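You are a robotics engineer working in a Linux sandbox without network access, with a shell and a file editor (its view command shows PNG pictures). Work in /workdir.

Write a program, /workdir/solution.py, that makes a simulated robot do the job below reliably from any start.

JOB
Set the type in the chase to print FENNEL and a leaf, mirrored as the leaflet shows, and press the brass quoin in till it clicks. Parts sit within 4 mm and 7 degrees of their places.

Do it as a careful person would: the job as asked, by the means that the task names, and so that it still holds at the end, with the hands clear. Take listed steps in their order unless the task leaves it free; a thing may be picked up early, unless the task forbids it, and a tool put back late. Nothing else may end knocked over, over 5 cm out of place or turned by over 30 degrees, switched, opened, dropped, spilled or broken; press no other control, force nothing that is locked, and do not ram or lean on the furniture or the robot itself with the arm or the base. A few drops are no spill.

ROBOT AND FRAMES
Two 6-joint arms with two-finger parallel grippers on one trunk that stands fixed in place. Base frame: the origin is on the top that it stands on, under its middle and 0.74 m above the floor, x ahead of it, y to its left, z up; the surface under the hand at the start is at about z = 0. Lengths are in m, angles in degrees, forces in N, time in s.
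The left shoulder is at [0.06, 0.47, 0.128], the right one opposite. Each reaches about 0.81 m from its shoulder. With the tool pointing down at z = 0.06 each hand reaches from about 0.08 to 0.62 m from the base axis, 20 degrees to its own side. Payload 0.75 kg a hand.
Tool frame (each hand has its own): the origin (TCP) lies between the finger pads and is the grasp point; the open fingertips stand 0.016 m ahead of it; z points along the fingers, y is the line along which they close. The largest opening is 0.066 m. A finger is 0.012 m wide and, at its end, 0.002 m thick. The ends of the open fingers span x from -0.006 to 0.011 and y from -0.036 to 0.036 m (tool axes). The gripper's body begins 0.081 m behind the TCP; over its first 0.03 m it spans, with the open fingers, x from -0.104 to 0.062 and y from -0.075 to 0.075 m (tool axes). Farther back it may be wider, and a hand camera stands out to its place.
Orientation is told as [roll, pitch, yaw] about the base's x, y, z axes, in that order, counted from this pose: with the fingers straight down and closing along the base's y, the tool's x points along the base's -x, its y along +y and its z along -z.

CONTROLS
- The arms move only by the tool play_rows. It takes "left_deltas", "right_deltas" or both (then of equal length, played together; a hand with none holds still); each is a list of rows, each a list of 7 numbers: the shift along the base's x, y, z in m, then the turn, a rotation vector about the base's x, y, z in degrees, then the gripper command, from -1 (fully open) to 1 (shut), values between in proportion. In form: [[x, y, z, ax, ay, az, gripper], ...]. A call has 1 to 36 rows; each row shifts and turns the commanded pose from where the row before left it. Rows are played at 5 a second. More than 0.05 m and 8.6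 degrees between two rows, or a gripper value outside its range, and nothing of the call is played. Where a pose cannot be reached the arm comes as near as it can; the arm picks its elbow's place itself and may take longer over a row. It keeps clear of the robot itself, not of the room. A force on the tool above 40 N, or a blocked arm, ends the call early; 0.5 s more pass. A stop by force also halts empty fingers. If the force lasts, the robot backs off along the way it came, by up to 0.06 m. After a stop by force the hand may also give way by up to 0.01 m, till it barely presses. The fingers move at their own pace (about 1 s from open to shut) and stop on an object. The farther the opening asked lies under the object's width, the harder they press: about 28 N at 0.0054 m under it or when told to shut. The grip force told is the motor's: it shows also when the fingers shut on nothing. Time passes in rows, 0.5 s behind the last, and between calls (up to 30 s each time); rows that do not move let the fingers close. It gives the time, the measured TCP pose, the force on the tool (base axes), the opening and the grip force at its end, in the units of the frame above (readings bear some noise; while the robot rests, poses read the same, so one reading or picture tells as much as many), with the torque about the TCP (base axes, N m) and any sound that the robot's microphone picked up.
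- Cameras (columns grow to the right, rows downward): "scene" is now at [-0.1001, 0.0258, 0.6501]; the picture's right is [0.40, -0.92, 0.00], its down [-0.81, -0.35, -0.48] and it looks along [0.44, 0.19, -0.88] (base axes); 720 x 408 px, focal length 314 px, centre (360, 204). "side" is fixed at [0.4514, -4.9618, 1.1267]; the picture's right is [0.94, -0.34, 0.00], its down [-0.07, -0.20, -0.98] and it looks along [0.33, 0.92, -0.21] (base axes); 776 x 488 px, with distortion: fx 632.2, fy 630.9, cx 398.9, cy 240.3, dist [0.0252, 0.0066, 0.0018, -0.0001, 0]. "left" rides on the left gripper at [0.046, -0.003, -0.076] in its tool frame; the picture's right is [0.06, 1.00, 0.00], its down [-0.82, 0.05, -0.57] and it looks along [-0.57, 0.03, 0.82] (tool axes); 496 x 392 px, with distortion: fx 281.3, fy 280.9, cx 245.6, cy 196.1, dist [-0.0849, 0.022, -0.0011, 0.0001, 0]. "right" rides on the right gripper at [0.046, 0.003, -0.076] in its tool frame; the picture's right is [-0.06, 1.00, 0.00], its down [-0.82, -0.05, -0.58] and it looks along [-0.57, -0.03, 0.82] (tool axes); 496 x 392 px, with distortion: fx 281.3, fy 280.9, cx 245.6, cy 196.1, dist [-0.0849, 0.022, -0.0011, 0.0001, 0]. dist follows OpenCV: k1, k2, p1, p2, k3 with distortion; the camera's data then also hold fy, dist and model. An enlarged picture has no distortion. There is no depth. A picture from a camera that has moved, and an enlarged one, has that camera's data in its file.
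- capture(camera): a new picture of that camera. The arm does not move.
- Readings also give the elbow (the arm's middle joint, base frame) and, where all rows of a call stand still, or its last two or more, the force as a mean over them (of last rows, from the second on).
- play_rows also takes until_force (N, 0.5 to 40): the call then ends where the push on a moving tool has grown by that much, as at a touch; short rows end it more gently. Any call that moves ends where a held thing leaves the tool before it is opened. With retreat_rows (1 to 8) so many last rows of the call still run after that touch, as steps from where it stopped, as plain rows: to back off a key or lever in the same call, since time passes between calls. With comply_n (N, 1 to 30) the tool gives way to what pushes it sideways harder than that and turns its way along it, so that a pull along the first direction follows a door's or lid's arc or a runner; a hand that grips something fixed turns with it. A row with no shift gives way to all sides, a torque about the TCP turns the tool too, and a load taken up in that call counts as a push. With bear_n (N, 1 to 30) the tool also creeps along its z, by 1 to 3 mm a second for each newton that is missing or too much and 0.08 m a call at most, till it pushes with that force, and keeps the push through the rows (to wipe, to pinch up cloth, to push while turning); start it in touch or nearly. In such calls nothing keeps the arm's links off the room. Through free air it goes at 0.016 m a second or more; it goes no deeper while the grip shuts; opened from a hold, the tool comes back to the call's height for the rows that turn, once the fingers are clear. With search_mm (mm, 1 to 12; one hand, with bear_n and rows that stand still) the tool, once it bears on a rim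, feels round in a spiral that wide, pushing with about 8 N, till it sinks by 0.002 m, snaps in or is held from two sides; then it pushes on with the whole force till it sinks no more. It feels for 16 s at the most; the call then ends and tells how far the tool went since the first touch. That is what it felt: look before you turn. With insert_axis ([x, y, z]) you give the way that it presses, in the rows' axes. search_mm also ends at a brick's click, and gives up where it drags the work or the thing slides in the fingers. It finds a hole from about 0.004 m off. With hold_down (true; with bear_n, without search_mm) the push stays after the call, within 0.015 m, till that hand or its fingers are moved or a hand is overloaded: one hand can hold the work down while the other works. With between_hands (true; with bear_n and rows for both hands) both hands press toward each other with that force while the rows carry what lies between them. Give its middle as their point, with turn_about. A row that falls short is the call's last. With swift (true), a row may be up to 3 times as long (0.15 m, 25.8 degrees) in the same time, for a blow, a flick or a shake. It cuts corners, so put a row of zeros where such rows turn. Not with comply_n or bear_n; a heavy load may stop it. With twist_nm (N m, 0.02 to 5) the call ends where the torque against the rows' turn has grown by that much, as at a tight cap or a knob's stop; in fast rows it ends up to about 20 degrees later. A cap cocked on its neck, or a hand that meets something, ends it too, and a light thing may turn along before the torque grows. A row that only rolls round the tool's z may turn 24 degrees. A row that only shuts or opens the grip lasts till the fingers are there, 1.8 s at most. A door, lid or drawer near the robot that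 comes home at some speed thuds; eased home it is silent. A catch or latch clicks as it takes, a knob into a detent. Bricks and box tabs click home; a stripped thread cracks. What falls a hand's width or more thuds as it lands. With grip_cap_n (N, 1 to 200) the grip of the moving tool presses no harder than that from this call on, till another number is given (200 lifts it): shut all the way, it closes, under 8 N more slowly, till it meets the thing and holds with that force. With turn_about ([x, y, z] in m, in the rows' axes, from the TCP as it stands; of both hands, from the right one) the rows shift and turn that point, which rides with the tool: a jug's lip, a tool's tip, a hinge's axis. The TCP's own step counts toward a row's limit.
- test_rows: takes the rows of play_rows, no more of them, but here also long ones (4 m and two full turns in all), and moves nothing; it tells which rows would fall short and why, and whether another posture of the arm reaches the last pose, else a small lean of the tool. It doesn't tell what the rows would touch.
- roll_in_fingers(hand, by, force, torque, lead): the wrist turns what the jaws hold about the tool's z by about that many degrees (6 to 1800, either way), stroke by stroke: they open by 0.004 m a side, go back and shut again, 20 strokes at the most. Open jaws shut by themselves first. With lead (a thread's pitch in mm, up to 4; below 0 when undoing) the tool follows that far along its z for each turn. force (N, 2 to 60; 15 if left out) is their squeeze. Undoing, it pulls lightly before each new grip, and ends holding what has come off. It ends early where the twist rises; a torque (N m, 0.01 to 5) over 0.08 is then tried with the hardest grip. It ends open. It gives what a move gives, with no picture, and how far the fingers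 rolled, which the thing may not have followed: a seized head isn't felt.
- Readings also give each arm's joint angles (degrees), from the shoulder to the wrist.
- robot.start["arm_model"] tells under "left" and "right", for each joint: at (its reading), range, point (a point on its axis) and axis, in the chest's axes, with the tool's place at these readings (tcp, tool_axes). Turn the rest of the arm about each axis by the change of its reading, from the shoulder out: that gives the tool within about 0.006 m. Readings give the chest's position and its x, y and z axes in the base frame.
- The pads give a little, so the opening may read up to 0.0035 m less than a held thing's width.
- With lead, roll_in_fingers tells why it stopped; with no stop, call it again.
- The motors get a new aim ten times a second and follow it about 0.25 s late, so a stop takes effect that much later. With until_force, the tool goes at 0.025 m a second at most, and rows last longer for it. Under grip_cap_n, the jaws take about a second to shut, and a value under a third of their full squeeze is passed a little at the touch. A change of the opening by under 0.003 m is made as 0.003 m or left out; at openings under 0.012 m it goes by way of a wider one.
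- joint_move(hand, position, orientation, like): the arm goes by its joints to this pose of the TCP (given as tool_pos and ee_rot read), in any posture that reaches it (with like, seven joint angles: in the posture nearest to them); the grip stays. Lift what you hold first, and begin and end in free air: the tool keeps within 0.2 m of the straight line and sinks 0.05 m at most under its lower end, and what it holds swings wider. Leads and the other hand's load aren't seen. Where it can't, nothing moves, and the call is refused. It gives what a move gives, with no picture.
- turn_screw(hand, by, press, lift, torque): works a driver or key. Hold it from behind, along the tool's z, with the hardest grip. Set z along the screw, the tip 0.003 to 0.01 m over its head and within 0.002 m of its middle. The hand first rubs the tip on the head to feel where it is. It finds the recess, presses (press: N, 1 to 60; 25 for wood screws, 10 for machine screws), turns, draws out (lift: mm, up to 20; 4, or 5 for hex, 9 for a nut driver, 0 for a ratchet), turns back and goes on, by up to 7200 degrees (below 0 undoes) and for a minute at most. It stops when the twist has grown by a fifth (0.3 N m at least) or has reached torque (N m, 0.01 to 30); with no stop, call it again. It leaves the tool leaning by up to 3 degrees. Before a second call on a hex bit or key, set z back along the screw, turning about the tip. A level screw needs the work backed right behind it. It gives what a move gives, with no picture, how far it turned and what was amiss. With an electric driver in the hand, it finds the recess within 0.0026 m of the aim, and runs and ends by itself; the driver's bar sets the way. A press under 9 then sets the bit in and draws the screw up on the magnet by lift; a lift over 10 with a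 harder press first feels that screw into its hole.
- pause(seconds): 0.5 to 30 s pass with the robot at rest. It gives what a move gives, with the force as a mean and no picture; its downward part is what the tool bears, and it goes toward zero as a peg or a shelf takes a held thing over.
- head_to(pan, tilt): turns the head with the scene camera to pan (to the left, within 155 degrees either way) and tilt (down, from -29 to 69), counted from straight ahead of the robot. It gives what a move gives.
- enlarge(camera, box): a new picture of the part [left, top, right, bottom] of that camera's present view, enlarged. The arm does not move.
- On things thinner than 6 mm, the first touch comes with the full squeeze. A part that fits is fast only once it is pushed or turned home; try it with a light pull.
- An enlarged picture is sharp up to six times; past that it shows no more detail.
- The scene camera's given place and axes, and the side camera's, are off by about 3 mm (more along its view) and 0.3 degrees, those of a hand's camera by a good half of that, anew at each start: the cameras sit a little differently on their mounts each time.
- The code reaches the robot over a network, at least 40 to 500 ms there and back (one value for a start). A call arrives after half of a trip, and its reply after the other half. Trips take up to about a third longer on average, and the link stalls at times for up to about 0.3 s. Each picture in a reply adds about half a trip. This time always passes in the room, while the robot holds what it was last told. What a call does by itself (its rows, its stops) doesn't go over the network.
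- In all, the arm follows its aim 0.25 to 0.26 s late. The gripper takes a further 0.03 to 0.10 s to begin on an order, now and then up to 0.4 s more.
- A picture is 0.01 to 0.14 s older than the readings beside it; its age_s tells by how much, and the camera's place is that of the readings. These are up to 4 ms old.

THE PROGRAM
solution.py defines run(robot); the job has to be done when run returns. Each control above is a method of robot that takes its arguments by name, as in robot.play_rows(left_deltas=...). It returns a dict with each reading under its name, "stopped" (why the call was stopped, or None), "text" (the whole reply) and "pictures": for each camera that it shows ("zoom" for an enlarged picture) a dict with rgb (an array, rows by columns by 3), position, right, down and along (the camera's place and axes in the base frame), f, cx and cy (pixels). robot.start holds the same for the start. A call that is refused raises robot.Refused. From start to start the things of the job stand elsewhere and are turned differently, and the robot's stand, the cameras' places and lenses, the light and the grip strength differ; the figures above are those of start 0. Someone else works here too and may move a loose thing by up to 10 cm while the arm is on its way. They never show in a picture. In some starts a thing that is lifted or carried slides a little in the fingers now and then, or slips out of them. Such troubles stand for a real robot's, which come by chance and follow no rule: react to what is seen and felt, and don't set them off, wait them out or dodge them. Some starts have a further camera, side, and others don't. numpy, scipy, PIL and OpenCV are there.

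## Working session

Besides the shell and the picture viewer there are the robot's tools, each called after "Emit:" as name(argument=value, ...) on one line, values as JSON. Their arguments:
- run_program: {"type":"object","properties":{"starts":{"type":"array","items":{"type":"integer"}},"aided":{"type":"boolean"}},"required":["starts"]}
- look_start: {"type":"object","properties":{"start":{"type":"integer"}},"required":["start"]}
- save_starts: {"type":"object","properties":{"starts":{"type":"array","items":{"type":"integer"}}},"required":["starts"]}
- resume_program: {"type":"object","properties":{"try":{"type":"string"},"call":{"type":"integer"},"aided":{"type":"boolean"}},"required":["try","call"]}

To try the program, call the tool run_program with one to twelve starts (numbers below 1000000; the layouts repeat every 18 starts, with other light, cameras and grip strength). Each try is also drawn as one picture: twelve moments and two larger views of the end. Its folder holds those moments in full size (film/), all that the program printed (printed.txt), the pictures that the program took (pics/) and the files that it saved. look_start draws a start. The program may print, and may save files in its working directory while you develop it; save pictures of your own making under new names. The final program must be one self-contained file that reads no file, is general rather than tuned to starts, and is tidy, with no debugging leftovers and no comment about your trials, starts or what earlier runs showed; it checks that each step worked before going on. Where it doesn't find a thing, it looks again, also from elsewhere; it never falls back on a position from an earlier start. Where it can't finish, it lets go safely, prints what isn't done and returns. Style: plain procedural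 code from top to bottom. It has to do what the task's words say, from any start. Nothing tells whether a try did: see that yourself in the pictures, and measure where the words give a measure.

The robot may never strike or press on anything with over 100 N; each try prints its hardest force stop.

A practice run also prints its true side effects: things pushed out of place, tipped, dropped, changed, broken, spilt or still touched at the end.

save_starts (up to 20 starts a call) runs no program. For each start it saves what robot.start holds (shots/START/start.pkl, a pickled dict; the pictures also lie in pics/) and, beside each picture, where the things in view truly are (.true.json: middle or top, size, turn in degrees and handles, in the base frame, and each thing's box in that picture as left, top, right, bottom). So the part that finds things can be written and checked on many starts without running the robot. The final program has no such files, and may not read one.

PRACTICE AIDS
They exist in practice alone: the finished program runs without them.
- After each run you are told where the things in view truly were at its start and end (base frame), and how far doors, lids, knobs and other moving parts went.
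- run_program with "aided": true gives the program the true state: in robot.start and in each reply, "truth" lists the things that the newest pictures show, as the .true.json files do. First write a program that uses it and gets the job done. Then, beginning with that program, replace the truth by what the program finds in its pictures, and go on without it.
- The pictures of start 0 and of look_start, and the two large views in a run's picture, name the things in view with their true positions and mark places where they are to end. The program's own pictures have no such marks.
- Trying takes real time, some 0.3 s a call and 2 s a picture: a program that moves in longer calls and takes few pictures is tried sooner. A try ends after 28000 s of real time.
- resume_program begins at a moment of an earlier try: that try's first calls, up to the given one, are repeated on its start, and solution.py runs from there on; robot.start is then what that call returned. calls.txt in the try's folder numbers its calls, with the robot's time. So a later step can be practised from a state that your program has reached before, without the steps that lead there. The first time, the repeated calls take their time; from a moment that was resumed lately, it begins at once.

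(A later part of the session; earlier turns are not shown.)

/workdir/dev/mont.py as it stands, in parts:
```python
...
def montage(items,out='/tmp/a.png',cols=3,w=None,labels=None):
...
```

View /tmp/a.png

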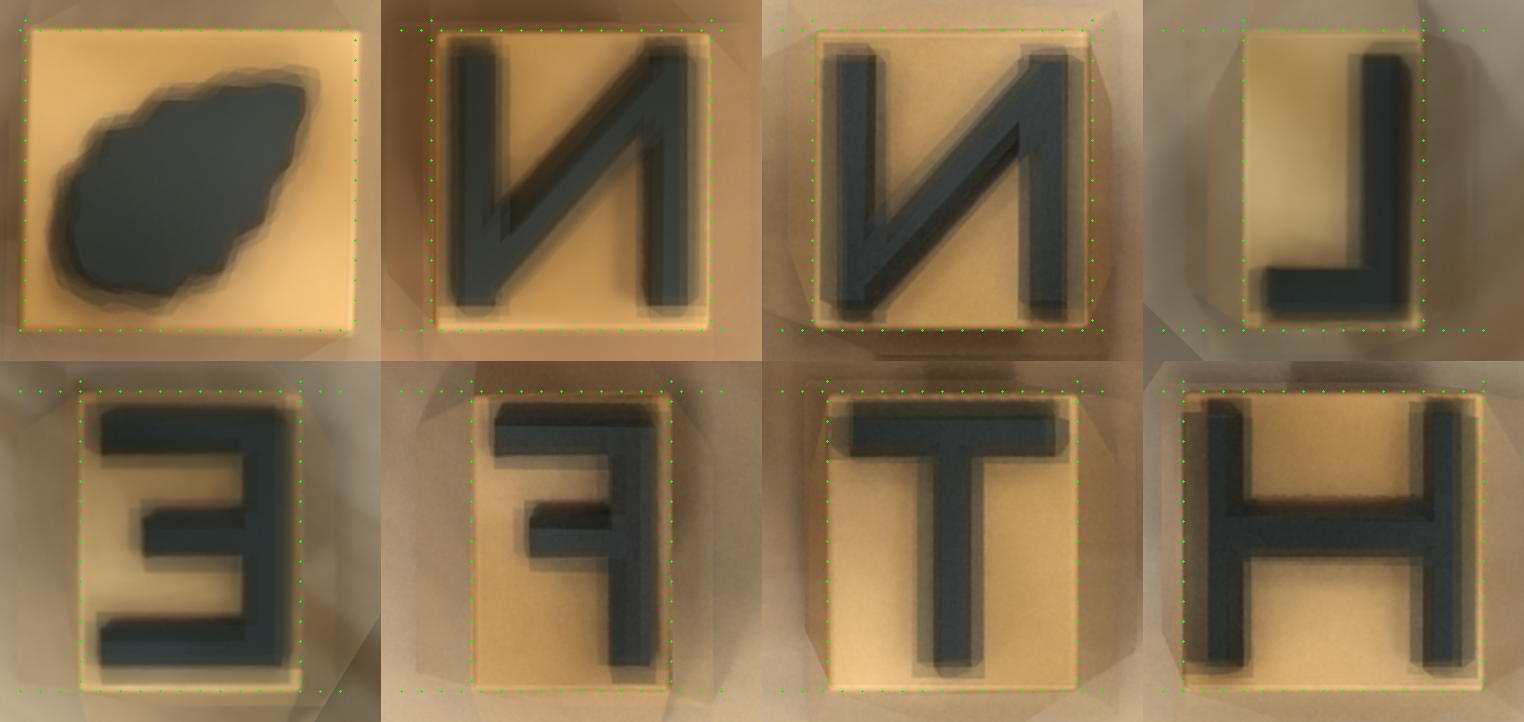

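```bash
cd /workdir; ls; ls dev runs; cat dev/base.py; cat dev/vis0.py; cat dev/mont.py; cat dev/truth.py
```

```text
dev
pics
runs
shots
solution.py
start0
dev:
base.py
m1.py
m2.py
m3.py
m4.py
m5.py
m6.py
m7.py
m8.py
mont.py
truth.py
vis0.py

runs:
002_start9
003_start9
004_start0
005_start0
006_start0
007_start0
008_start10
008_start13
008_start14
008_start15
008_start2
008_start3
008_start4
008_start8
009_start1
import numpy as np, pickle, time
from scipy.spatial.transform import Rotation as Rot
ST={}
LOG=[]
def pose(h):
    r=ST['r']; return np.array(r[h+'_tool_pos']), Rot.from_euler('xyz',r[h+'_ee_rot'],degrees=True)
def play(h,R,**k):
    for i in range(0,len(R),36):
        r=ST['robot'].play_rows(**{h+'_deltas':[list(map(float,x)) for x in R[i:i+36]]},**k); ST['r']=r
        if r['stopped']: print('stopped',r['stopped'])
    return r
def rows(h,d,rv,g=-1,n=None,**k):
    n=n or max(1,int(np.ceil(max(np.linalg.norm(d)/0.03,np.linalg.norm(rv)/8))))
    return play(h,[[*(np.array(d)/n),*(np.array(rv)/n),g]]*n,**k)
def goto(h,p,e,g=-1):
    p0,R0=pose(h); r=ST['r']
    sy=0.47 if h=='left' else -0.47
    az=lambda q:np.degrees(np.arctan2(q[1]-sy,q[0]-0.06))
    w=lambda a:(a+180)%360-180
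    y0=r[h+'_ee_rot'][2]
    dy=w(e[2]-az(p))+az(p)-(w(y0-az(p0))+az(p0))
    R1=Rot.from_euler('xyz',e,degrees=True)
    rest=(R1*(Rot.from_euler('z',dy,degrees=True)*R0).inv()).as_rotvec(degrees=True)
    r=rows(h,np.array(p)-p0,[0,0,dy],g)
    if np.linalg.norm(rest)>1.5: r=rows(h,[0,0,0],rest,g)
    return rows(h,[0,0,0],[0,0,0],g)
def snap(h,tag,box=None):
    robot=ST['robot']
    z=robot.capture(camera=h) if box is None else robot.enlarge(camera=h,box=[int(b) for b in box])
    p=list(z['pictures'].values())[0]
    LOG.append(dict(tag=tag,hand=h,pic=p,read={k:v for k,v in ST['r'].items() if k not in('pictures','truth','text')}))
    return p
def proj(p,X):
    d=np.array(X)-p['position']
    return p['cx']+p['f']*d@p['right']/(d@p['along']), p['cy']+p['f']*d@p['down']/(d@p['along'])
def save(): pickle.dump(dict(log=LOG,truth=ST['robot'].start.get('truth'),model=ST['robot'].start['arm_model']),open('data.pkl','wb'))
import numpy as np, cv2
from scipy.spatial.transform import Rotation as Rot
from scipy.ndimage import map_coordinates, gaussian_filter
def pinhole(p):
    K=np.array([[p['f'],0,p['cx']],[0,p.get('fy',p['f']),p['cy']],[0,0,1]])
    img=p['rgb']
    if 'dist' in p: img=cv2.undistort(img,K,np.array(p['dist'],float))
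    T=np.eye(4); T[:3,:3]=Rot.from_matrix(np.array([p['right'],p['down'],p['along']]).T).as_matrix(); T[:3,3]=p['position']
    return img,K,T
def se3(v):
    T=np.eye(4); T[:3,:3]=Rot.from_rotvec(v[3:]).as_matrix(); T[:3,3]=v[:3]; return T
def proj(K,M,P):
    Q=P@M[:3,:3].T+M[:3,3]; return Q[:,:2]/np.maximum(Q[:,2:],1e-3)*[K[0,0],K[1,1]]+K[:2,2]
def rect(img,K,M,z,x0,x1,y0,y1,res):
    # image with x to right, y up
    A=np.array([[res,0,x0],[0,-res,y1],[0,0,z],[0,0,1]])
    H=K@M[:3]@A
    return cv2.warpPerspective(img,H,(int(round((x1-x0)/res))+1,int(round((y1-y0)/res))+1),flags=cv2.WARP_INVERSE_MAP|cv2.INTER_LINEAR)
def seg(a,b,step):
    a=np.array(a,float);b=np.array(b,float); n=max(2,int(np.linalg.norm(b-a)/step)); t=(np.arange(n)+.5)/n
    return a+t[:,None]*(b-a), np.tile((b-a)/np.linalg.norm(b-a),(n,1))
def edges(G,K,M,P,Dv,rng,pol=0):
    u=proj(K,M,P); t=proj(K,M,P+Dv*1e-4)-u; t/=np.linalg.norm(t,axis=1)[:,None]; n=np.c_[-t[:,1],t[:,0]]
    s=np.arange(-rng,rng+.01,0.25)
    pts=u[:,None]+s[None,:,None]*n[:,None]
    pr=np.mean([map_coordinates(G,[pts[...,1]+k*t[:,1:],pts[...,0]+k*t[:,:1]],order=1,cval=np.nan) for k in(-2,-1,0,1,2)],0)
    g=np.gradient(pr,axis=1)*4
    g=np.abs(g) if pol==0 else g*pol
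    ok=np.isfinite(g).all(1); g=np.nan_to_num(g); i=g.argmax(1); st=g.max(1)
    w=np.clip(g-0.5*st[:,None],0,None)*(np.abs(s[None]-s[i][:,None])<2.5)
    off=(w*s).sum(1)/(w.sum(1)+1e-9)
    return u+off[:,None]*n,n,np.where(ok,st,0)
import sys,glob,numpy as np
from PIL import Image, ImageDraw
def montage(items,out='/tmp/a.png',cols=3,w=None,labels=None):
    ims=[Image.open(x).convert('RGB') if isinstance(x,str) else Image.fromarray(x) for x in items]
    if w: ims=[i.resize((w,int(i.height*w/i.width)),Image.LANCZOS) for i in ims]
    W=max(i.width for i in ims);H=max(i.height for i in ims)
    cols=min(cols,len(ims)); rows=-(-len(ims)//cols)
    M=Image.new('RGB',(W*cols,H*rows))
    for k,i in enumerate(ims):
        M.paste(i,(W*(k%cols),H*(k//cols)))
        l=labels[k] if labels else (items[k].split('/')[-1] if isinstance(items[k],str) else '')
        ImageDraw.Draw(M).text((W*(k%cols)+3,H*(k//cols)+2),str(l),fill=(0,255,255))
    M.save(out)
if __name__=='__main__':
    cols=int(sys.argv[1]); w=int(sys.argv[2])
    montage(sys.argv[3:],cols=cols,w=w or None)
import json,numpy as np
def layout(s):
    th={}
    for c in ['scene','left','right','side']:
        try: t=json.load(open(f'/workdir/shots/{s%18}/pics/000_{c}.true.json'))
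        except FileNotFoundError: continue
        for x in t['things']: th.setdefault((x['name'],tuple(x['centre'])),x)
    return list(th.values())
```

```bash
cd /workdir; cat dev/m3.py; cat dev/m5.py; cat dev/m7.py; cat dev/m8.py
```

```text
import pickle,sys; sys.path.insert(0,'dev')
from vis0 import *
from scipy.optimize import least_squares
np.set_printoptions(precision=2,suppress=True,linewidth=200)
DD=pickle.load(open('runs/004_start0/data.pkl','rb')); D={d['tag']:d for d in DD['log']}; m=DD['model']['left']
Ms=pickle.load(open('/tmp/Ms2.pkl','rb'))
def fk(m,q):
    T=np.eye(4); ax=[];pt=[]
    for a,p,at,qq in zip(m['axis'],m['point'],m['at'],q):
        a=np.array(a);p=np.array(p)+[0,0,0.128]
        ax.append(T[:3,:3]@a);pt.append(T[:3,:3]@p+T[:3,3])
        J=np.eye(4);J[:3,:3]=Rot.from_rotvec(a*np.radians(qq-at)).as_matrix();J[:3,3]=p-J[:3,:3]@p;T=T@J
    E=np.eye(4);E[:3,:3]=np.array(m['tool_axes']).T;E[:3,3]=np.array(m['tcp'])+[0,0,0.128]
    return T@E,np.array(ax),np.array(pt)
W=se3(np.array([0.275,0.15,0.004,0,0,-np.pi/2]))
rows=[]
for k in range(12):
    d=D[f'chase{k}']; img,K,T=pinhole(d['pic']); Tt=W@np.linalg.inv(Ms[f'chase{k}'])
    q=d['read']['left_joint angles']; E,ax,pt=fk(m,q)
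    dp=Tt[:3,3]-T[:3,3]; dr=Rot.from_matrix(Tt[:3,:3]@T[:3,:3].T).as_rotvec()
    J=np.vstack([np.cross(ax,T[:3,3]-pt).T,ax.T])[:,[0,1,3,4,5,6]]
    dq=np.linalg.solve(J,np.r_[dp,dr])
    print(k,q,'fk err',(E[:3,3]-d['read']['left_tool_pos'])*1000,'dp',dp*1000,'dr',np.degrees(dr),'dq',np.degrees(dq))
    rows.append((J,np.r_[dp,dr],T[:3,:3]))
A=np.vstack([np.c_[J,np.vstack([R,np.zeros((3,3))])] for J,_,R in rows]);b=np.concatenate([e for _,e,_ in rows])
w=np.tile([1000]*3+[57*2]*3,12)
x=np.linalg.lstsq(np.vstack([A*w[:,None],np.diag([10]*6+[300]*3)]),np.r_[b*w,np.zeros(9)],rcond=None)[0]
print(np.degrees(x[:6]),x[6:]*1000); print(((b-A@x).reshape(-1,6)*([1000]*3+[57.3]*3)))
import pickle,sys; sys.path.insert(0,'dev')
from vis0 import *; from mont import montage
from scipy.optimize import least_squares
np.set_printoptions(precision=2,suppress=True,linewidth=200)
DD=pickle.load(open('runs/005_start0/data.pkl','rb')); T0=DD['truth']
def feat(img):
    f=gaussian_filter(img.astype(float),(.8,.8,0))+8; r=np.log(f[...,0]); c=r-np.log(f[...,2]); return r+2*c,c
def glyph(k,p):
    a,b,s,m,mx,my,x0=p[:7]   # half width, half height, stroke, ...
    if k=='l': V=[(-a,-b),(a,-b),(a,b),(a-s,b),(a-s,-b+s),(-a,-b+s)]
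    if k=='e': V=[(-a,-b),(a,-b),(a,b),(-a,b),(-a,b-s),(a-s,b-s),(a-s,my+s/2),(mx,my+s/2),(mx,my-s/2),(a-s,my-s/2),(a-s,-b+s),(-a,-b+s)]
    if k=='f': V=[(a-s,-b),(a,-b),(a,b),(-a,b),(-a,b-s),(a-s,b-s),(a-s,my+s/2),(mx,my+s/2),(mx,my-s/2),(a-s,my-s/2)]
    if k=='t': V=[(-s/2,-b),(s/2,-b),(s/2,b-s),(a,b-s),(a,b),(-a,b),(-a,b-s),(-s/2,b-s)]
    if k=='h': V=[(-a,-b),(-a+s,-b),(-a+s,my-s/2),(a-s,my-s/2),(a-s,-b),(a,-b),(a,b),(a-s,b),(a-s,my+s/2),(-a+s,my+s/2),(-a+s,b),(-a,b)]
    if k=='n': V=[(-a,-b),(-a+s,-b),(-a+s,-my),(a-s,mx),(a-s,-b),(a,-b),(a,b),(a-s,b),(a-s,my),(-a+s,-mx),(-a+s,b),(-a,b)]
    return np.array(V)+[x0,0]
def polypts(V,z,n=8):
    P=[];D=[];t=(np.arange(n)+1.5)/(n+2)
    for a,b in zip(V,np.roll(V,-1,0)):
        P.append(np.c_[a+t[:,None]*(b-a),np.full(n,z)]); D.append(np.tile(np.r_[(b-a)/np.linalg.norm(b-a),0],(n,1)))
    return np.vstack(P)/1000,np.vstack(D)
def boxpts(w,h,cam,n=12,bev=0.5):
    hs=np.array([w/2,15,h/2]);c=np.array([0,0,h/2]);P=[];D=[];t=np.linspace(-.85,.85,n)
    for ax in range(3):
        i,j=(ax+1)%3,(ax+2)%3
        for si in(-1,1):
            for sj in(-1,1):
                fi=si*(cam[i]-c[i])>hs[i]; fj=sj*(cam[j]-c[j])>hs[j]
                if fi==fj: continue
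                p=np.zeros((n,3));p[:,ax]=t*hs[ax];p[:,i]=si*(hs[i]-bev*.25);p[:,j]=sj*(hs[j]-bev*.25)
                d=np.zeros((n,3));d[:,ax]=si*sj*(1 if fj else -1);P.append(p+c);D.append(d)
    return np.vstack(P)/1000,np.vstack(D)
INIT={'l':(18,[7.2,12.8,4.3,0,0,0,0]),'e':(22,[9.2,12.8,4.3,0,-4.8,0,0]),'f':(20,[8.1,12.8,4.3,0,-4.6,.5,0]),'t':(25,[10.4,12.8,4.3,0,0,0,0]),'h':(30,[13,12.8,4.3,0,0,1,0]),'n':(28,[12.1,12.8,4.3,0,4.7,11.3,0]),'q':(22,None),'leaf':(33,None)}
def initial(img,K,T,t,k):
    F,c=feat(img); W=se3(np.r_[t['centre'][:2],0,0,0,np.radians(t['yaw'])]); M=np.linalg.inv(T)@W
    R=rect(c.astype(np.float32),K,M,0.022,-.04,.04,-.04,.04,.0004); best=(-9,)
    w,p=INIT[k]
    for a in range(-9,10):
        tm=np.zeros((121,121),np.float32); ro=Rot.from_euler('z',a,degrees=True).as_matrix()[:2,:2]
        px=lambda V:np.round(((np.array(V)@ro.T)*[1,-1]/.4+60)*16).astype(np.int32)
        cv2.fillPoly(tm,[px([(-w/2,-15),(w/2,-15),(w/2,15),(-w/2,15)])],1,shift=4)
        if p: cv2.fillPoly(tm,[px(glyph(k,p))],-1.5,shift=4)
        if k=='q': cv2.fillPoly(tm,[px([(-.6,-14),(.6,-14),(.6,14),(-.6,14)])],-3,shift=4)
        S=cv2.matchTemplate(np.where(R==0,np.median(R[R!=0]),R).astype(np.float32),tm,cv2.TM_CCOEFF_NORMED); _,v,_,l=cv2.minMaxLoc(S)
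        if v>best[0]: best=(v,a,l)
    v,a,l=best
    return M@se3(np.array([(l[0]-40)*.0004,-(l[1]-40)*.0004,0,0,0,np.radians(a)]))
out=[]
for k,name in (('l','letter l'),('e','letter e'),('f','letter f'),('n','letter n'),('t','letter t'),('h','letter h'),('q','brass')):
    L=[d for d in DD['log'] if d['tag'].startswith(name) and d['tag'].endswith('z')]
    Vs=[pinhole(d['pic']) for d in L]
    t=min((t for t in T0 if t['name'].startswith(name)),key=lambda t:np.linalg.norm(t['centre']-Vs[0][2][:3,3]))
    Ms=[initial(*v,t,k) for v in Vs]; Fs=[feat(v[0]) for v in Vs]
    w,p=INIT[k]; g=np.array([w,20,23]+(p or [.45,14.3,0,0,0,0,0]),float); g0=g.copy()
    def model(g,cam):
        V=glyph(k,g[3:]) if p else np.array([(-g[3],-g[4]),(g[3],-g[4]),(g[3],g[4]),(-g[3],g[4])])
        return polypts(V,g[2] if p else g[1]),boxpts(g[0],g[1],cam)
    for rng in (12,8,5,4,3):
        obs=[]
        for (img,K,T),M,(F,c) in zip(Vs,Ms,Fs):
            cam=np.linalg.inv(M)[:3,3]*1000
            A,B=model(g,cam); qa,na,sa=edges(c,K,M,*A,rng,1); qb,nb,sb=edges(c,K,M,*B,rng,0)
            obs.append((K,M,cam,np.vstack([qa,qb]),np.vstack([na,nb]),np.r_[sa>.02,sb>.02]))
        def res(x):
            r=[]
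            for i,(K,M,cam,q,n,ok) in enumerate(obs):
                A,B=model(x[:10],cam); r.append(((proj(K,M@se3(x[10+6*i:16+6*i]/1000),np.vstack([A[0],B[0]]))-q)*n).sum(1)[ok])
            return np.r_[np.concatenate(r),(x[:10]-g0)*.3]
        r=least_squares(res,np.r_[g,np.zeros(24)],loss='cauchy',f_scale=rng/6); g=r.x[:10]
        Ms=[M@se3(r.x[10+6*i:16+6*i]/1000) for i,M in enumerate(Ms)]
    print(k,'w,hb,hg',g[:3],'a,b,s',g[3:6],'mx,my,x0',g[7:],'med',np.median(np.abs(r.fun)).round(2))
    for (img,K,T),M in list(zip(Vs,Ms))[:2]:
        im=img.copy()
        for P,_ in model(g,np.linalg.inv(M)[:3,3]*1000):
            for u in proj(K,M,P): cv2.circle(im,tuple(np.round(u).astype(int)),1,(0,255,0),-1)
        u=proj(K,M,np.array([[0,0,.012]]))[0]; out.append(cv2.getRectSubPix(im,(260,260),tuple(map(float,u))))
montage(out,cols=7)
import pickle,sys; sys.path.insert(0,'dev')
from vis0 import *; from mont import montage
from scipy.optimize import least_squares
np.set_printoptions(precision=2,suppress=True,linewidth=200)
V=[]
def add(pic,r,h,grp):
    img,K,T=pinhole(pic)
    E=np.eye(4);E[:3,:3]=Rot.from_euler('xyz',r[h+'_ee_rot'],degrees=True).as_matrix()@np.diag([-1,1,-1.]);E[:3,3]=r[h+'_tool_pos']
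    G=np.log(gaussian_filter(img[...,0].astype(float),.8)+25)
    V.append(dict(img=img,K=K,M=np.linalg.inv(T)@E,o=r[h+'_opening']*500,grp=grp,G=G))
for run in ('009_start1','005_start0'):
  for d in pickle.load(open(f'runs/{run}/data.pkl','rb'))['log']:
    if d['tag'].startswith('fing') and d['tag'].endswith('z') and d['read'][d['hand']+'_opening']>.005: add(d['pic'],d['read'],d['hand'],(int(run[-1]),d['hand']))
nz=len(V)
for s in range(18):
    d=pickle.load(open(f'shots/{s}/start.pkl','rb'))
    for h in('left','right'): add(d['pictures'][h],d,h,(s,h))
G=sorted({v['grp'] for v in V})
# points: A (near tip corner), B (far tip corner), C outer start, C2, B2 
g=np.array([8,0,16, -3,0,16, 8,2,16, 10,9,0, -6,0,0.])
def model(g,o):
    A,B,C,C2,B2=g.reshape(5,3); P=[];D=[]
    for sy in(1,-1):
        for a,b in((A,B),(C2,C),(B,B2)):
            t=np.linspace(.1,.9,12)[:,None]; P.append((a+t*(b-a)+[0,o,0])*[1,sy,1]); D.append(np.tile((b-a)/np.linalg.norm(b-a)*[1,sy,1]*sy,(12,1)))
    return np.vstack(P)/1000,np.vstack(D)
tr={k:np.zeros(3) for k in G}
# coarse
for k in G:
    v=[v for v in V if v['grp']==k][0]; P,D=model(g,v['o']); best=(-9,)
    gy,gx=np.gradient(gaussian_filter(v['G'],v['K'][0,0]/250))
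    u=proj(v['K'],v['M'],P); t=proj(v['K'],v['M'],P+D*1e-4)-u; t/=np.linalg.norm(t,axis=1)[:,None]
    for dx in np.arange(-8,8.1,.5):
      for dy in np.arange(-6,6.1,.5):
        for dz in(-3,0,3):
            w=v['M'][:3,:3].T@np.array([dy,dx,dz]); u=np.clip(np.round(proj(v['K'],v['M'],P+w/1000)).astype(int),0,[495,380])
            s=np.tanh(10*(gx[u[:,1],u[:,0]]*-t[:,1]+gy[u[:,1],u[:,0]]*t[:,0])).mean()
            if abs(s)>best[0]: best=(abs(s),w,np.sign(s))
    tr[k]=best[1]; pol=best[2]
print(pol)
for rng in(4,3,2,1.5,1.5):
    obs=[]
    for v in V:
        P,D=model(g,v['o']); q,n,s=edges(v['G'],v['K'],v['M'],P+tr[v['grp']]/1000,D,rng*v['K'][0,0]/281,pol); obs.append((q,n,s>.03))
    g0=g.copy()
    def res(x):
        r=[]
        for v,(q,n,ok) in zip(V,obs):
            i=G.index(v['grp']); r.append(((proj(v['K'],v['M'],model(x[:15],v['o'])[0]+x[15+3*i:18+3*i]/1000)-q)*n).sum(1)[ok])
        return np.r_[np.concatenate(r),(x[:15]-g0)*.3,x[15:]*.2,x[15:].reshape(-1,3).mean(0)*100]
    r=least_squares(res,np.r_[g,np.concatenate([tr[k] for k in G])],loss='soft_l1',f_scale=.4,max_nfev=15); g=r.x[:15]; tr={k:r.x[15+3*i:18+3*i] for i,k in enumerate(G)}
    print(g,np.median(np.abs(r.fun)))
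T=np.array([tr[k] for k in G]); print(T.std(0),np.abs(T).max(0)); print([(k,tr[k]) for k in G[:4]])
out=[]
for v in V[:nz:3]:
    im=v['img'].copy()
    for u in proj(v['K'],v['M'],model(g,v['o'])[0]+tr[v['grp']]/1000): cv2.circle(im,tuple(np.round(u).astype(int)),1,(0,255,0),-1)
    out.append(im[100:360])
montage(out,cols=4)
import pickle,sys; sys.path.insert(0,'dev')
src=open('dev/m5.py').read().split('out=[]\nfor k,name')[0]; exec(src)
from scipy.interpolate import splprep,splev
# leaf outline from the first rectified view
D4=[d for d in pickle.load(open('runs/004_start0/data.pkl','rb'))['log'] if d['tag']=='leaf ornament blockz'][0]
img,K,T=pinhole(D4['pic']); M=pickle.load(open('/tmp/Mb.pkl','rb'))[0]
R=rect(feat(img)[1].astype(np.float32),K,M,.023,-.014,.014,-.014,.014,.00005); R=gaussian_filter(R,3)
m=(R<(R.min()+np.percentile(R,90))/2).astype(np.uint8); c=max(cv2.findContours(m,cv2.RETR_EXTERNAL,cv2.CHAIN_APPROX_NONE)[0],key=len)[:,0]
V=np.c_[c[:,0]*.05-14,14-c[:,1]*.05]
if cv2.contourArea(V.astype(np.float32),True)<0: V=V[::-1]
LEAF=V[np.linspace(0,len(V),90,endpoint=False).astype(int)]
g_old=glyph
def glyph(k,p): return LEAF if k=='leaf' else g_old(k,p)
INIT['leaf']=(33,[1])
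INIT.update({'l':(18,[6.8,12.5,4.05,0,0,0,0]),'e':(22,[9.05,12.5,4.05,0,-4.8,0.4,0]),'f':(20,[7.85,12.5,4.05,0,-4.3,.4,0]),'t':(25,[10.3,12.5,4.05,0,0,0,0]),'h':(30,[12.9,12.5,4.05,0,0,.5,0]),'n':(28,[11.7,12.5,4.05,0,5.1,11.2,0])})
out=[]
for k,name,run in (('leaf','leaf','009_start1'),('n','letter n','009_start1'),('n','letter n','005_start0'),('l','letter l','005_start0'),('e','letter e','005_start0'),('f','letter f','005_start0'),('t','letter t','005_start0'),('h','letter h','005_start0')):
    DD=pickle.load(open(f'runs/{run}/data.pkl','rb'))
    Vs=[pinhole(d['pic']) for d in DD['log'] if d['tag'].startswith(name) and d['tag'].endswith('z')]
    cen=np.mean([v[2][:3,3] for v in Vs],0)
    t=min((t for t in DD['truth'] if t['name'].startswith(name)),key=lambda t:np.linalg.norm(t['centre']-cen))
    Ms=[initial(*v,t,k) for v in Vs]; Fs=[feat(v[0]) for v in Vs]
    w,p=INIT[k]
    if k=='leaf':
        tn=np.roll(LEAF,-1,0)-np.roll(LEAF,1,0); tn/=np.linalg.norm(tn,axis=1)[:,None]; nn=np.c_[tn[:,1],-tn[:,0]]
        g=np.zeros(90); model=lambda g:(np.c_[LEAF+g[:,None]*nn,np.full(90,23)]/1000,np.c_[tn,np.zeros(90)]); wg=np.full(90,.1)
    else:
        g=np.array(p,float); model=lambda g:polypts(glyph(k,g),23,14); wg=np.array([.1,100,.1,1,.1,.1,100])
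    g0=g.copy(); N=len(g)
    for rng in (12,8,5,4,3,3):
        obs=[(K,M,*edges(c,K,M,*model(g),rng,1)) for (img,K,T),M,(F,c) in zip(Vs,Ms,Fs)]
        def res(x):
            P=model(x[:N])[0]
            return np.r_[np.concatenate([((proj(K,M@se3(x[N+6*i:N+6+6*i]/1000),P)-q)*n).sum(1)[s>.03] for i,(K,M,q,n,s) in enumerate(obs)]),(x[:N]-g0)*wg,x[N:]*.003]
        r=least_squares(res,np.r_[g,np.zeros(6*len(Vs))],loss='cauchy',f_scale=rng/6,max_nfev=12); g=r.x[:N]
        Ms=[M@se3(r.x[N+6*i:N+6+6*i]/1000) for i,M in enumerate(Ms)]
    print(k,g if N<10 else '',np.median(np.abs(r.fun)).round(2),'z',[round((v[2]@M)[2,3]*1000,1) for v,M in zip(Vs,Ms)])
    if k=='leaf': pickle.dump(model(g)[0][:,:2]*1000,open('/tmp/leaf.pkl','wb'))
    res=.0001
    A=np.mean([rect(v[0].astype(np.float32),v[1],M,.0198,-.019,.019,-.018,.018,res) for v,M in zip(Vs,Ms)],0)
    Ls=[rect(np.log(v[0][...,0].astype(np.float32)+8),v[1],M,.0198,-.019,.019,-.018,.018,res) for v,M in zip(Vs,Ms)]
    gx=np.median([np.abs(np.gradient(gaussian_filter(l[60:300].mean(0),1))) for l in Ls],0); gy=np.median([np.abs(np.gradient(gaussian_filter(l[:,120:260].mean(1),1))) for l in Ls],0)
    im=np.clip(A*1.3,0,255).astype(np.uint8)
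    for x in(-w/2,w/2):
        for y in range(20,340,20): cv2.circle(im,(int(round((x+19)*10)),y),1,(0,255,0),-1)
    for y in(-15,15):
        for x in range(20,360,20): cv2.circle(im,(x,int(round((18-y)*10))),1,(0,255,0),-1)
    out.append(im)
montage(out,cols=4)
```

View /workdir/start0/pics/000_scene.png

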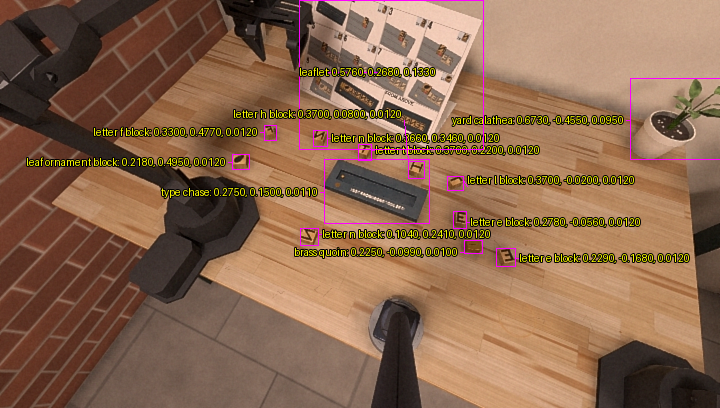

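```bash
cd /workdir; ls runs/009_start1 runs/009_start1/pics | head -80; cat shots/0/pics/000_scene.true.json | head -c 3000; ls /tmp/*.pkl; cat dev/m2.py
```

```text
runs/009_start1:
calls.txt
data.pkl
film
film.png
pics
printed.txt
solution.py

runs/009_start1/pics:
000_left.json
000_left.png
000_right.json
000_right.png
000_scene.json
000_scene.png
000_side.json
000_side.png
009_left.json
009_left.png
010_zoom.json
010_zoom.png
013_left.json
013_left.png
014_zoom.json
014_zoom.png
018_left.json
018_left.png
019_zoom.json
019_zoom.png
022_left.json
022_left.png
023_zoom.json
023_zoom.png
028_left.json
028_left.png
029_zoom.json
029_zoom.png
034_left.json
034_left.png
035_zoom.json
035_zoom.png
039_left.json
039_left.png
040_zoom.json
040_zoom.png
049_left.json
049_left.png
050_zoom.json
050_zoom.png
053_left.json
053_left.png
054_zoom.json
054_zoom.png
058_left.json
058_left.png
059_zoom.json
059_zoom.png
062_left.json
062_left.png
063_zoom.json
063_zoom.png
067_left.json
067_left.png
068_zoom.json
068_zoom.png
071_left.json
071_left.png
072_zoom.json
072_zoom.png
076_left.json
076_left.png
077_zoom.json
077_zoom.png
085_right.json
085_right.png
086_zoom.json
086_zoom.png
090_right.json
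090_right.png
{"time_s": 0.0, "things": [{"name": "leaf ornament block", "centre": [0.218, 0.495, 0.012], "size": [0.033, 0.03, 0.023], "yaw": -62.0, "tilt": 0, "foot_top_z": [0.0, 0.023], "box": [232, 154, 249, 169]}, {"name": "letter l block", "centre": [0.37, -0.02, 0.012], "size": [0.018, 0.03, 0.023], "yaw": 46.0, "tilt": 0, "foot_top_z": [0.0, 0.023], "box": [447, 176, 463, 190]}, {"name": "letter e block", "centre": [0.278, -0.056, 0.012], "size": [0.022, 0.03, 0.023], "yaw": 100.0, "tilt": 0, "foot_top_z": [0.0, 0.023], "box": [453, 211, 466, 228]}, {"name": "letter n block", "centre": [0.366, 0.346, 0.012], "size": [0.028, 0.03, 0.023], "yaw": 100.0, "tilt": 0, "foot_top_z": [0.0, 0.023], "box": [313, 130, 327, 146]}, {"name": "letter n block", "centre": [0.104, 0.241, 0.012], "size": [0.028, 0.03, 0.023], "yaw": 7.0, "tilt": 0, "foot_top_z": [0.0, 0.023], "box": [300, 228, 318, 245]}, {"name": "letter e block", "centre": [0.229, -0.168, 0.012], "size": [0.022, 0.03, 0.023], "yaw": -57.0, "tilt": 0, "foot_top_z": [0.0, 0.023], "box": [496, 248, 515, 266]}, {"name": "letter f block", "centre": [0.33, 0.477, 0.012], "size": [0.02, 0.03, 0.023], "yaw": -45.0, "tilt": 0, "foot_top_z": [0.0, 0.023], "box": [264, 125, 276, 140]}, {"name": "brass quoin", "centre": [0.225, -0.099, 0.01], "size": [0.022, 0.03, 0.02], "yaw": 19.0, "tilt": 0, "foot_top_z": [0.0, 0.02], "box": [464, 240, 482, 253]}, {"name": "letter t block", "centre": [0.37, 0.22, 0.012], "size": [0.025, 0.03, 0.023], "yaw": -90.0, "tilt": 0, "foot_top_z": [0.0, 0.023], "box": [358, 144, 371, 160]}, {"name": "yard calathea", "centre": [0.673, -0.455, 0.095], "size": [0.115, 0.137, 0.191], "yaw": -111.0, "tilt": 0, "foot_top_z": [0.0, 0.191], "box": [630, 78, 720, 159]}, {"name": "leaflet", "centre": [0.576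, 0.268, 0.133], "size": [0.42, 0.193, 0.265], "yaw": -99.0, "tilt": 0, "foot_top_z": [0.0, 0.265], "box": [299, 0, 483, 149]}, {"name": "type chase", "centre": [0.275, 0.15, 0.011], "size": [0.236, 0.084, 0.021], "yaw": -90.0, "tilt": 0, "foot_top_z": [0.0, 0.021], "box": [324, 159, 429, 223]}, {"name": "letter h block", "centre": [0.37, 0.08, 0.012], "size": [0.03, 0.03, 0.023], "yaw": -90.0, "tilt": 0, "foot_top_z": [0.0, 0.023], "box": [408, 161, 424, 178]}]}/tmp/Mb.pkl
/tmp/Ms.pkl
/tmp/Ms2.pkl
/tmp/leaf.pkl
import pickle,sys; sys.path.insert(0,'dev')
from vis0 import *; from mont import montage
from scipy.optimize import least_squares
D={d['tag']:d for d in pickle.load(open('runs/004_start0/data.pkl','rb'))['log']}
Ms=pickle.load(open('/tmp/Ms.pkl','rb'))
H=0.016
out=[]
for k in range(12):
    tag=f'chase{k}'; M=Ms[tag]
    ims=[pinhole(D[tag]['pic']),pinhole(D[tag+'z']['pic'])]
    for rng in (4,2,2):
        obs=[]
        cam=np.linalg.inv(M)[:3,3]
        for img,K,T in ims:
            G=gaussian_filter(img[...,0].astype(float),0.7)
            c=[(-.118,-.042,H),(.118,-.042,H),(.118,.042,H),(-.118,.042,H)]
            for i in range(4):
                a,b=np.array(c[i]),np.array(c[(i+1)%4]); nn=np.cross(b-a,[0,0,1])
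                if (cam-a)@nn>-0.0005: continue
                P,Dv=seg(a,b,0.002); q,n,st=edges(G,K,M,P,Dv,rng*K[0,0]/281)
                ok=st>3; obs.append((K,P[ok],q[ok],n[ok]))
        def res(v): return np.r_[np.concatenate([((proj(K,se3(v)@M,P)-q)*n).sum(1) for K,P,q,n in obs]),v[:3]/0.003,v[3:]/0.02]
        r=least_squares(res,np.zeros(6),loss='cauchy',f_scale=0.3,x_scale=[.001]*3+[.01]*3); M=se3(r.x)@M
    Ms[tag]=M
    print(tag,len(r.fun),np.median(np.abs(r.fun)).round(2),np.round(np.linalg.inv(M)[:3,3]*1000,1))
pickle.dump(Ms,open('/tmp/Ms2.pkl','wb'))
g=lambda a:(255*np.clip(a/160.,0,1)**0.7).astype(np.uint8)
def show(tag,x0,x1,y0=-0.02,y1=0.02):
    img,K,T=pinhole(D[tag+'z']['pic']); res=0.00008
    r=g(rect(img,K,Ms[tag],H,x0,x1,y0,y1,res))
    for x in np.arange(np.ceil(x0*1000),x1*1000):
        u=int(round((x/1000-x0)/res)); cv2.line(r,(u,250),(u,256 if x%5 else 266),(255,255,0),1)
        if x%5==0: cv2.putText(r,str(int(x)),(u-10,280),0,0.35,(255,255,0))
    for y in np.arange(np.ceil(y0*1000),y1*1000):
        v=int(round((y1-y/1000)/res)); cv2.line(r,(300,v),(306 if y%5 else 316,v),(255,0,0),1)
        if y%5==0: cv2.putText(r,str(int(y)),(320,v+3),0,0.35,(255,0,0))
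    return r
montage([show('chase0',-.105,-.065),show('chase1',-.105,-.065),show('chase8',-.105,-.065),show('chase7',-.105,-.065),show('chase4',.065,.105),show('chase5',.065,.105)],cols=3)
```

```bash
cd /workdir; cp /tmp/leaf.pkl dev/leaf.pkl; python3 - <<'E'
import pickle,sys; sys.path.insert(0,'dev')
from mont import montage
D=pickle.load(open('runs/009_start1/data.pkl','rb'))
print([d['tag'] for d in D['log']])
L=[d for d in D['log'] if d['tag'].startswith('chase')]
montage([d['pic']['rgb'] for d in L[:9]],cols=3,labels=[d['tag'] for d in L])
D=pickle.load(open('runs/008_start2/data.pkl','rb'))
print([d['tag'] for d in D['log']])
L=[d for d in D['log'] if d['tag'].startswith('survey')]
montage([d['pic']['rgb'] for d in L[:12]],cols=4,labels=[d['tag'] for d in L],out='/tmp/b.png')
E
```

```text
['leaf0', 'leaf0z', 'leaf1', 'leaf1z', 'leaf2', 'leaf2z', 'leaf3', 'leaf3z', 'leaf4', 'leaf4z', 'leaf5', 'leaf5z', 'leaf6', 'leaf6z', 'letter n0', 'letter n0z', 'letter n1', 'letter n1z', 'letter n2', 'letter n2z', 'letter n3', 'letter n3z', 'letter n4', 'letter n4z', 'letter n5', 'letter n5z', 'letter n6', 'letter n6z', 'brass0', 'brass0z', 'brass1', 'brass1z', 'brass2', 'brass2z', 'brass3', 'brass3z', 'brass4', 'brass4z', 'chase0', 'chase0z', 'chase1', 'chase1z', 'chase2', 'chase2z', 'chase3', 'chase3z', 'chase4', 'chase4z', 'fing-1z', 'fing-0.4z', 'fing0.2z', 'fing0.7z', 'fing-1z', 'fing-0.4z', 'fing0.2z', 'fing0.7z']
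['survey', 'survey', 'survey', 'surveyz', 'survey', 'survey', 'survey', 'survey', 'surveyz', 'survey', 'survey']
```

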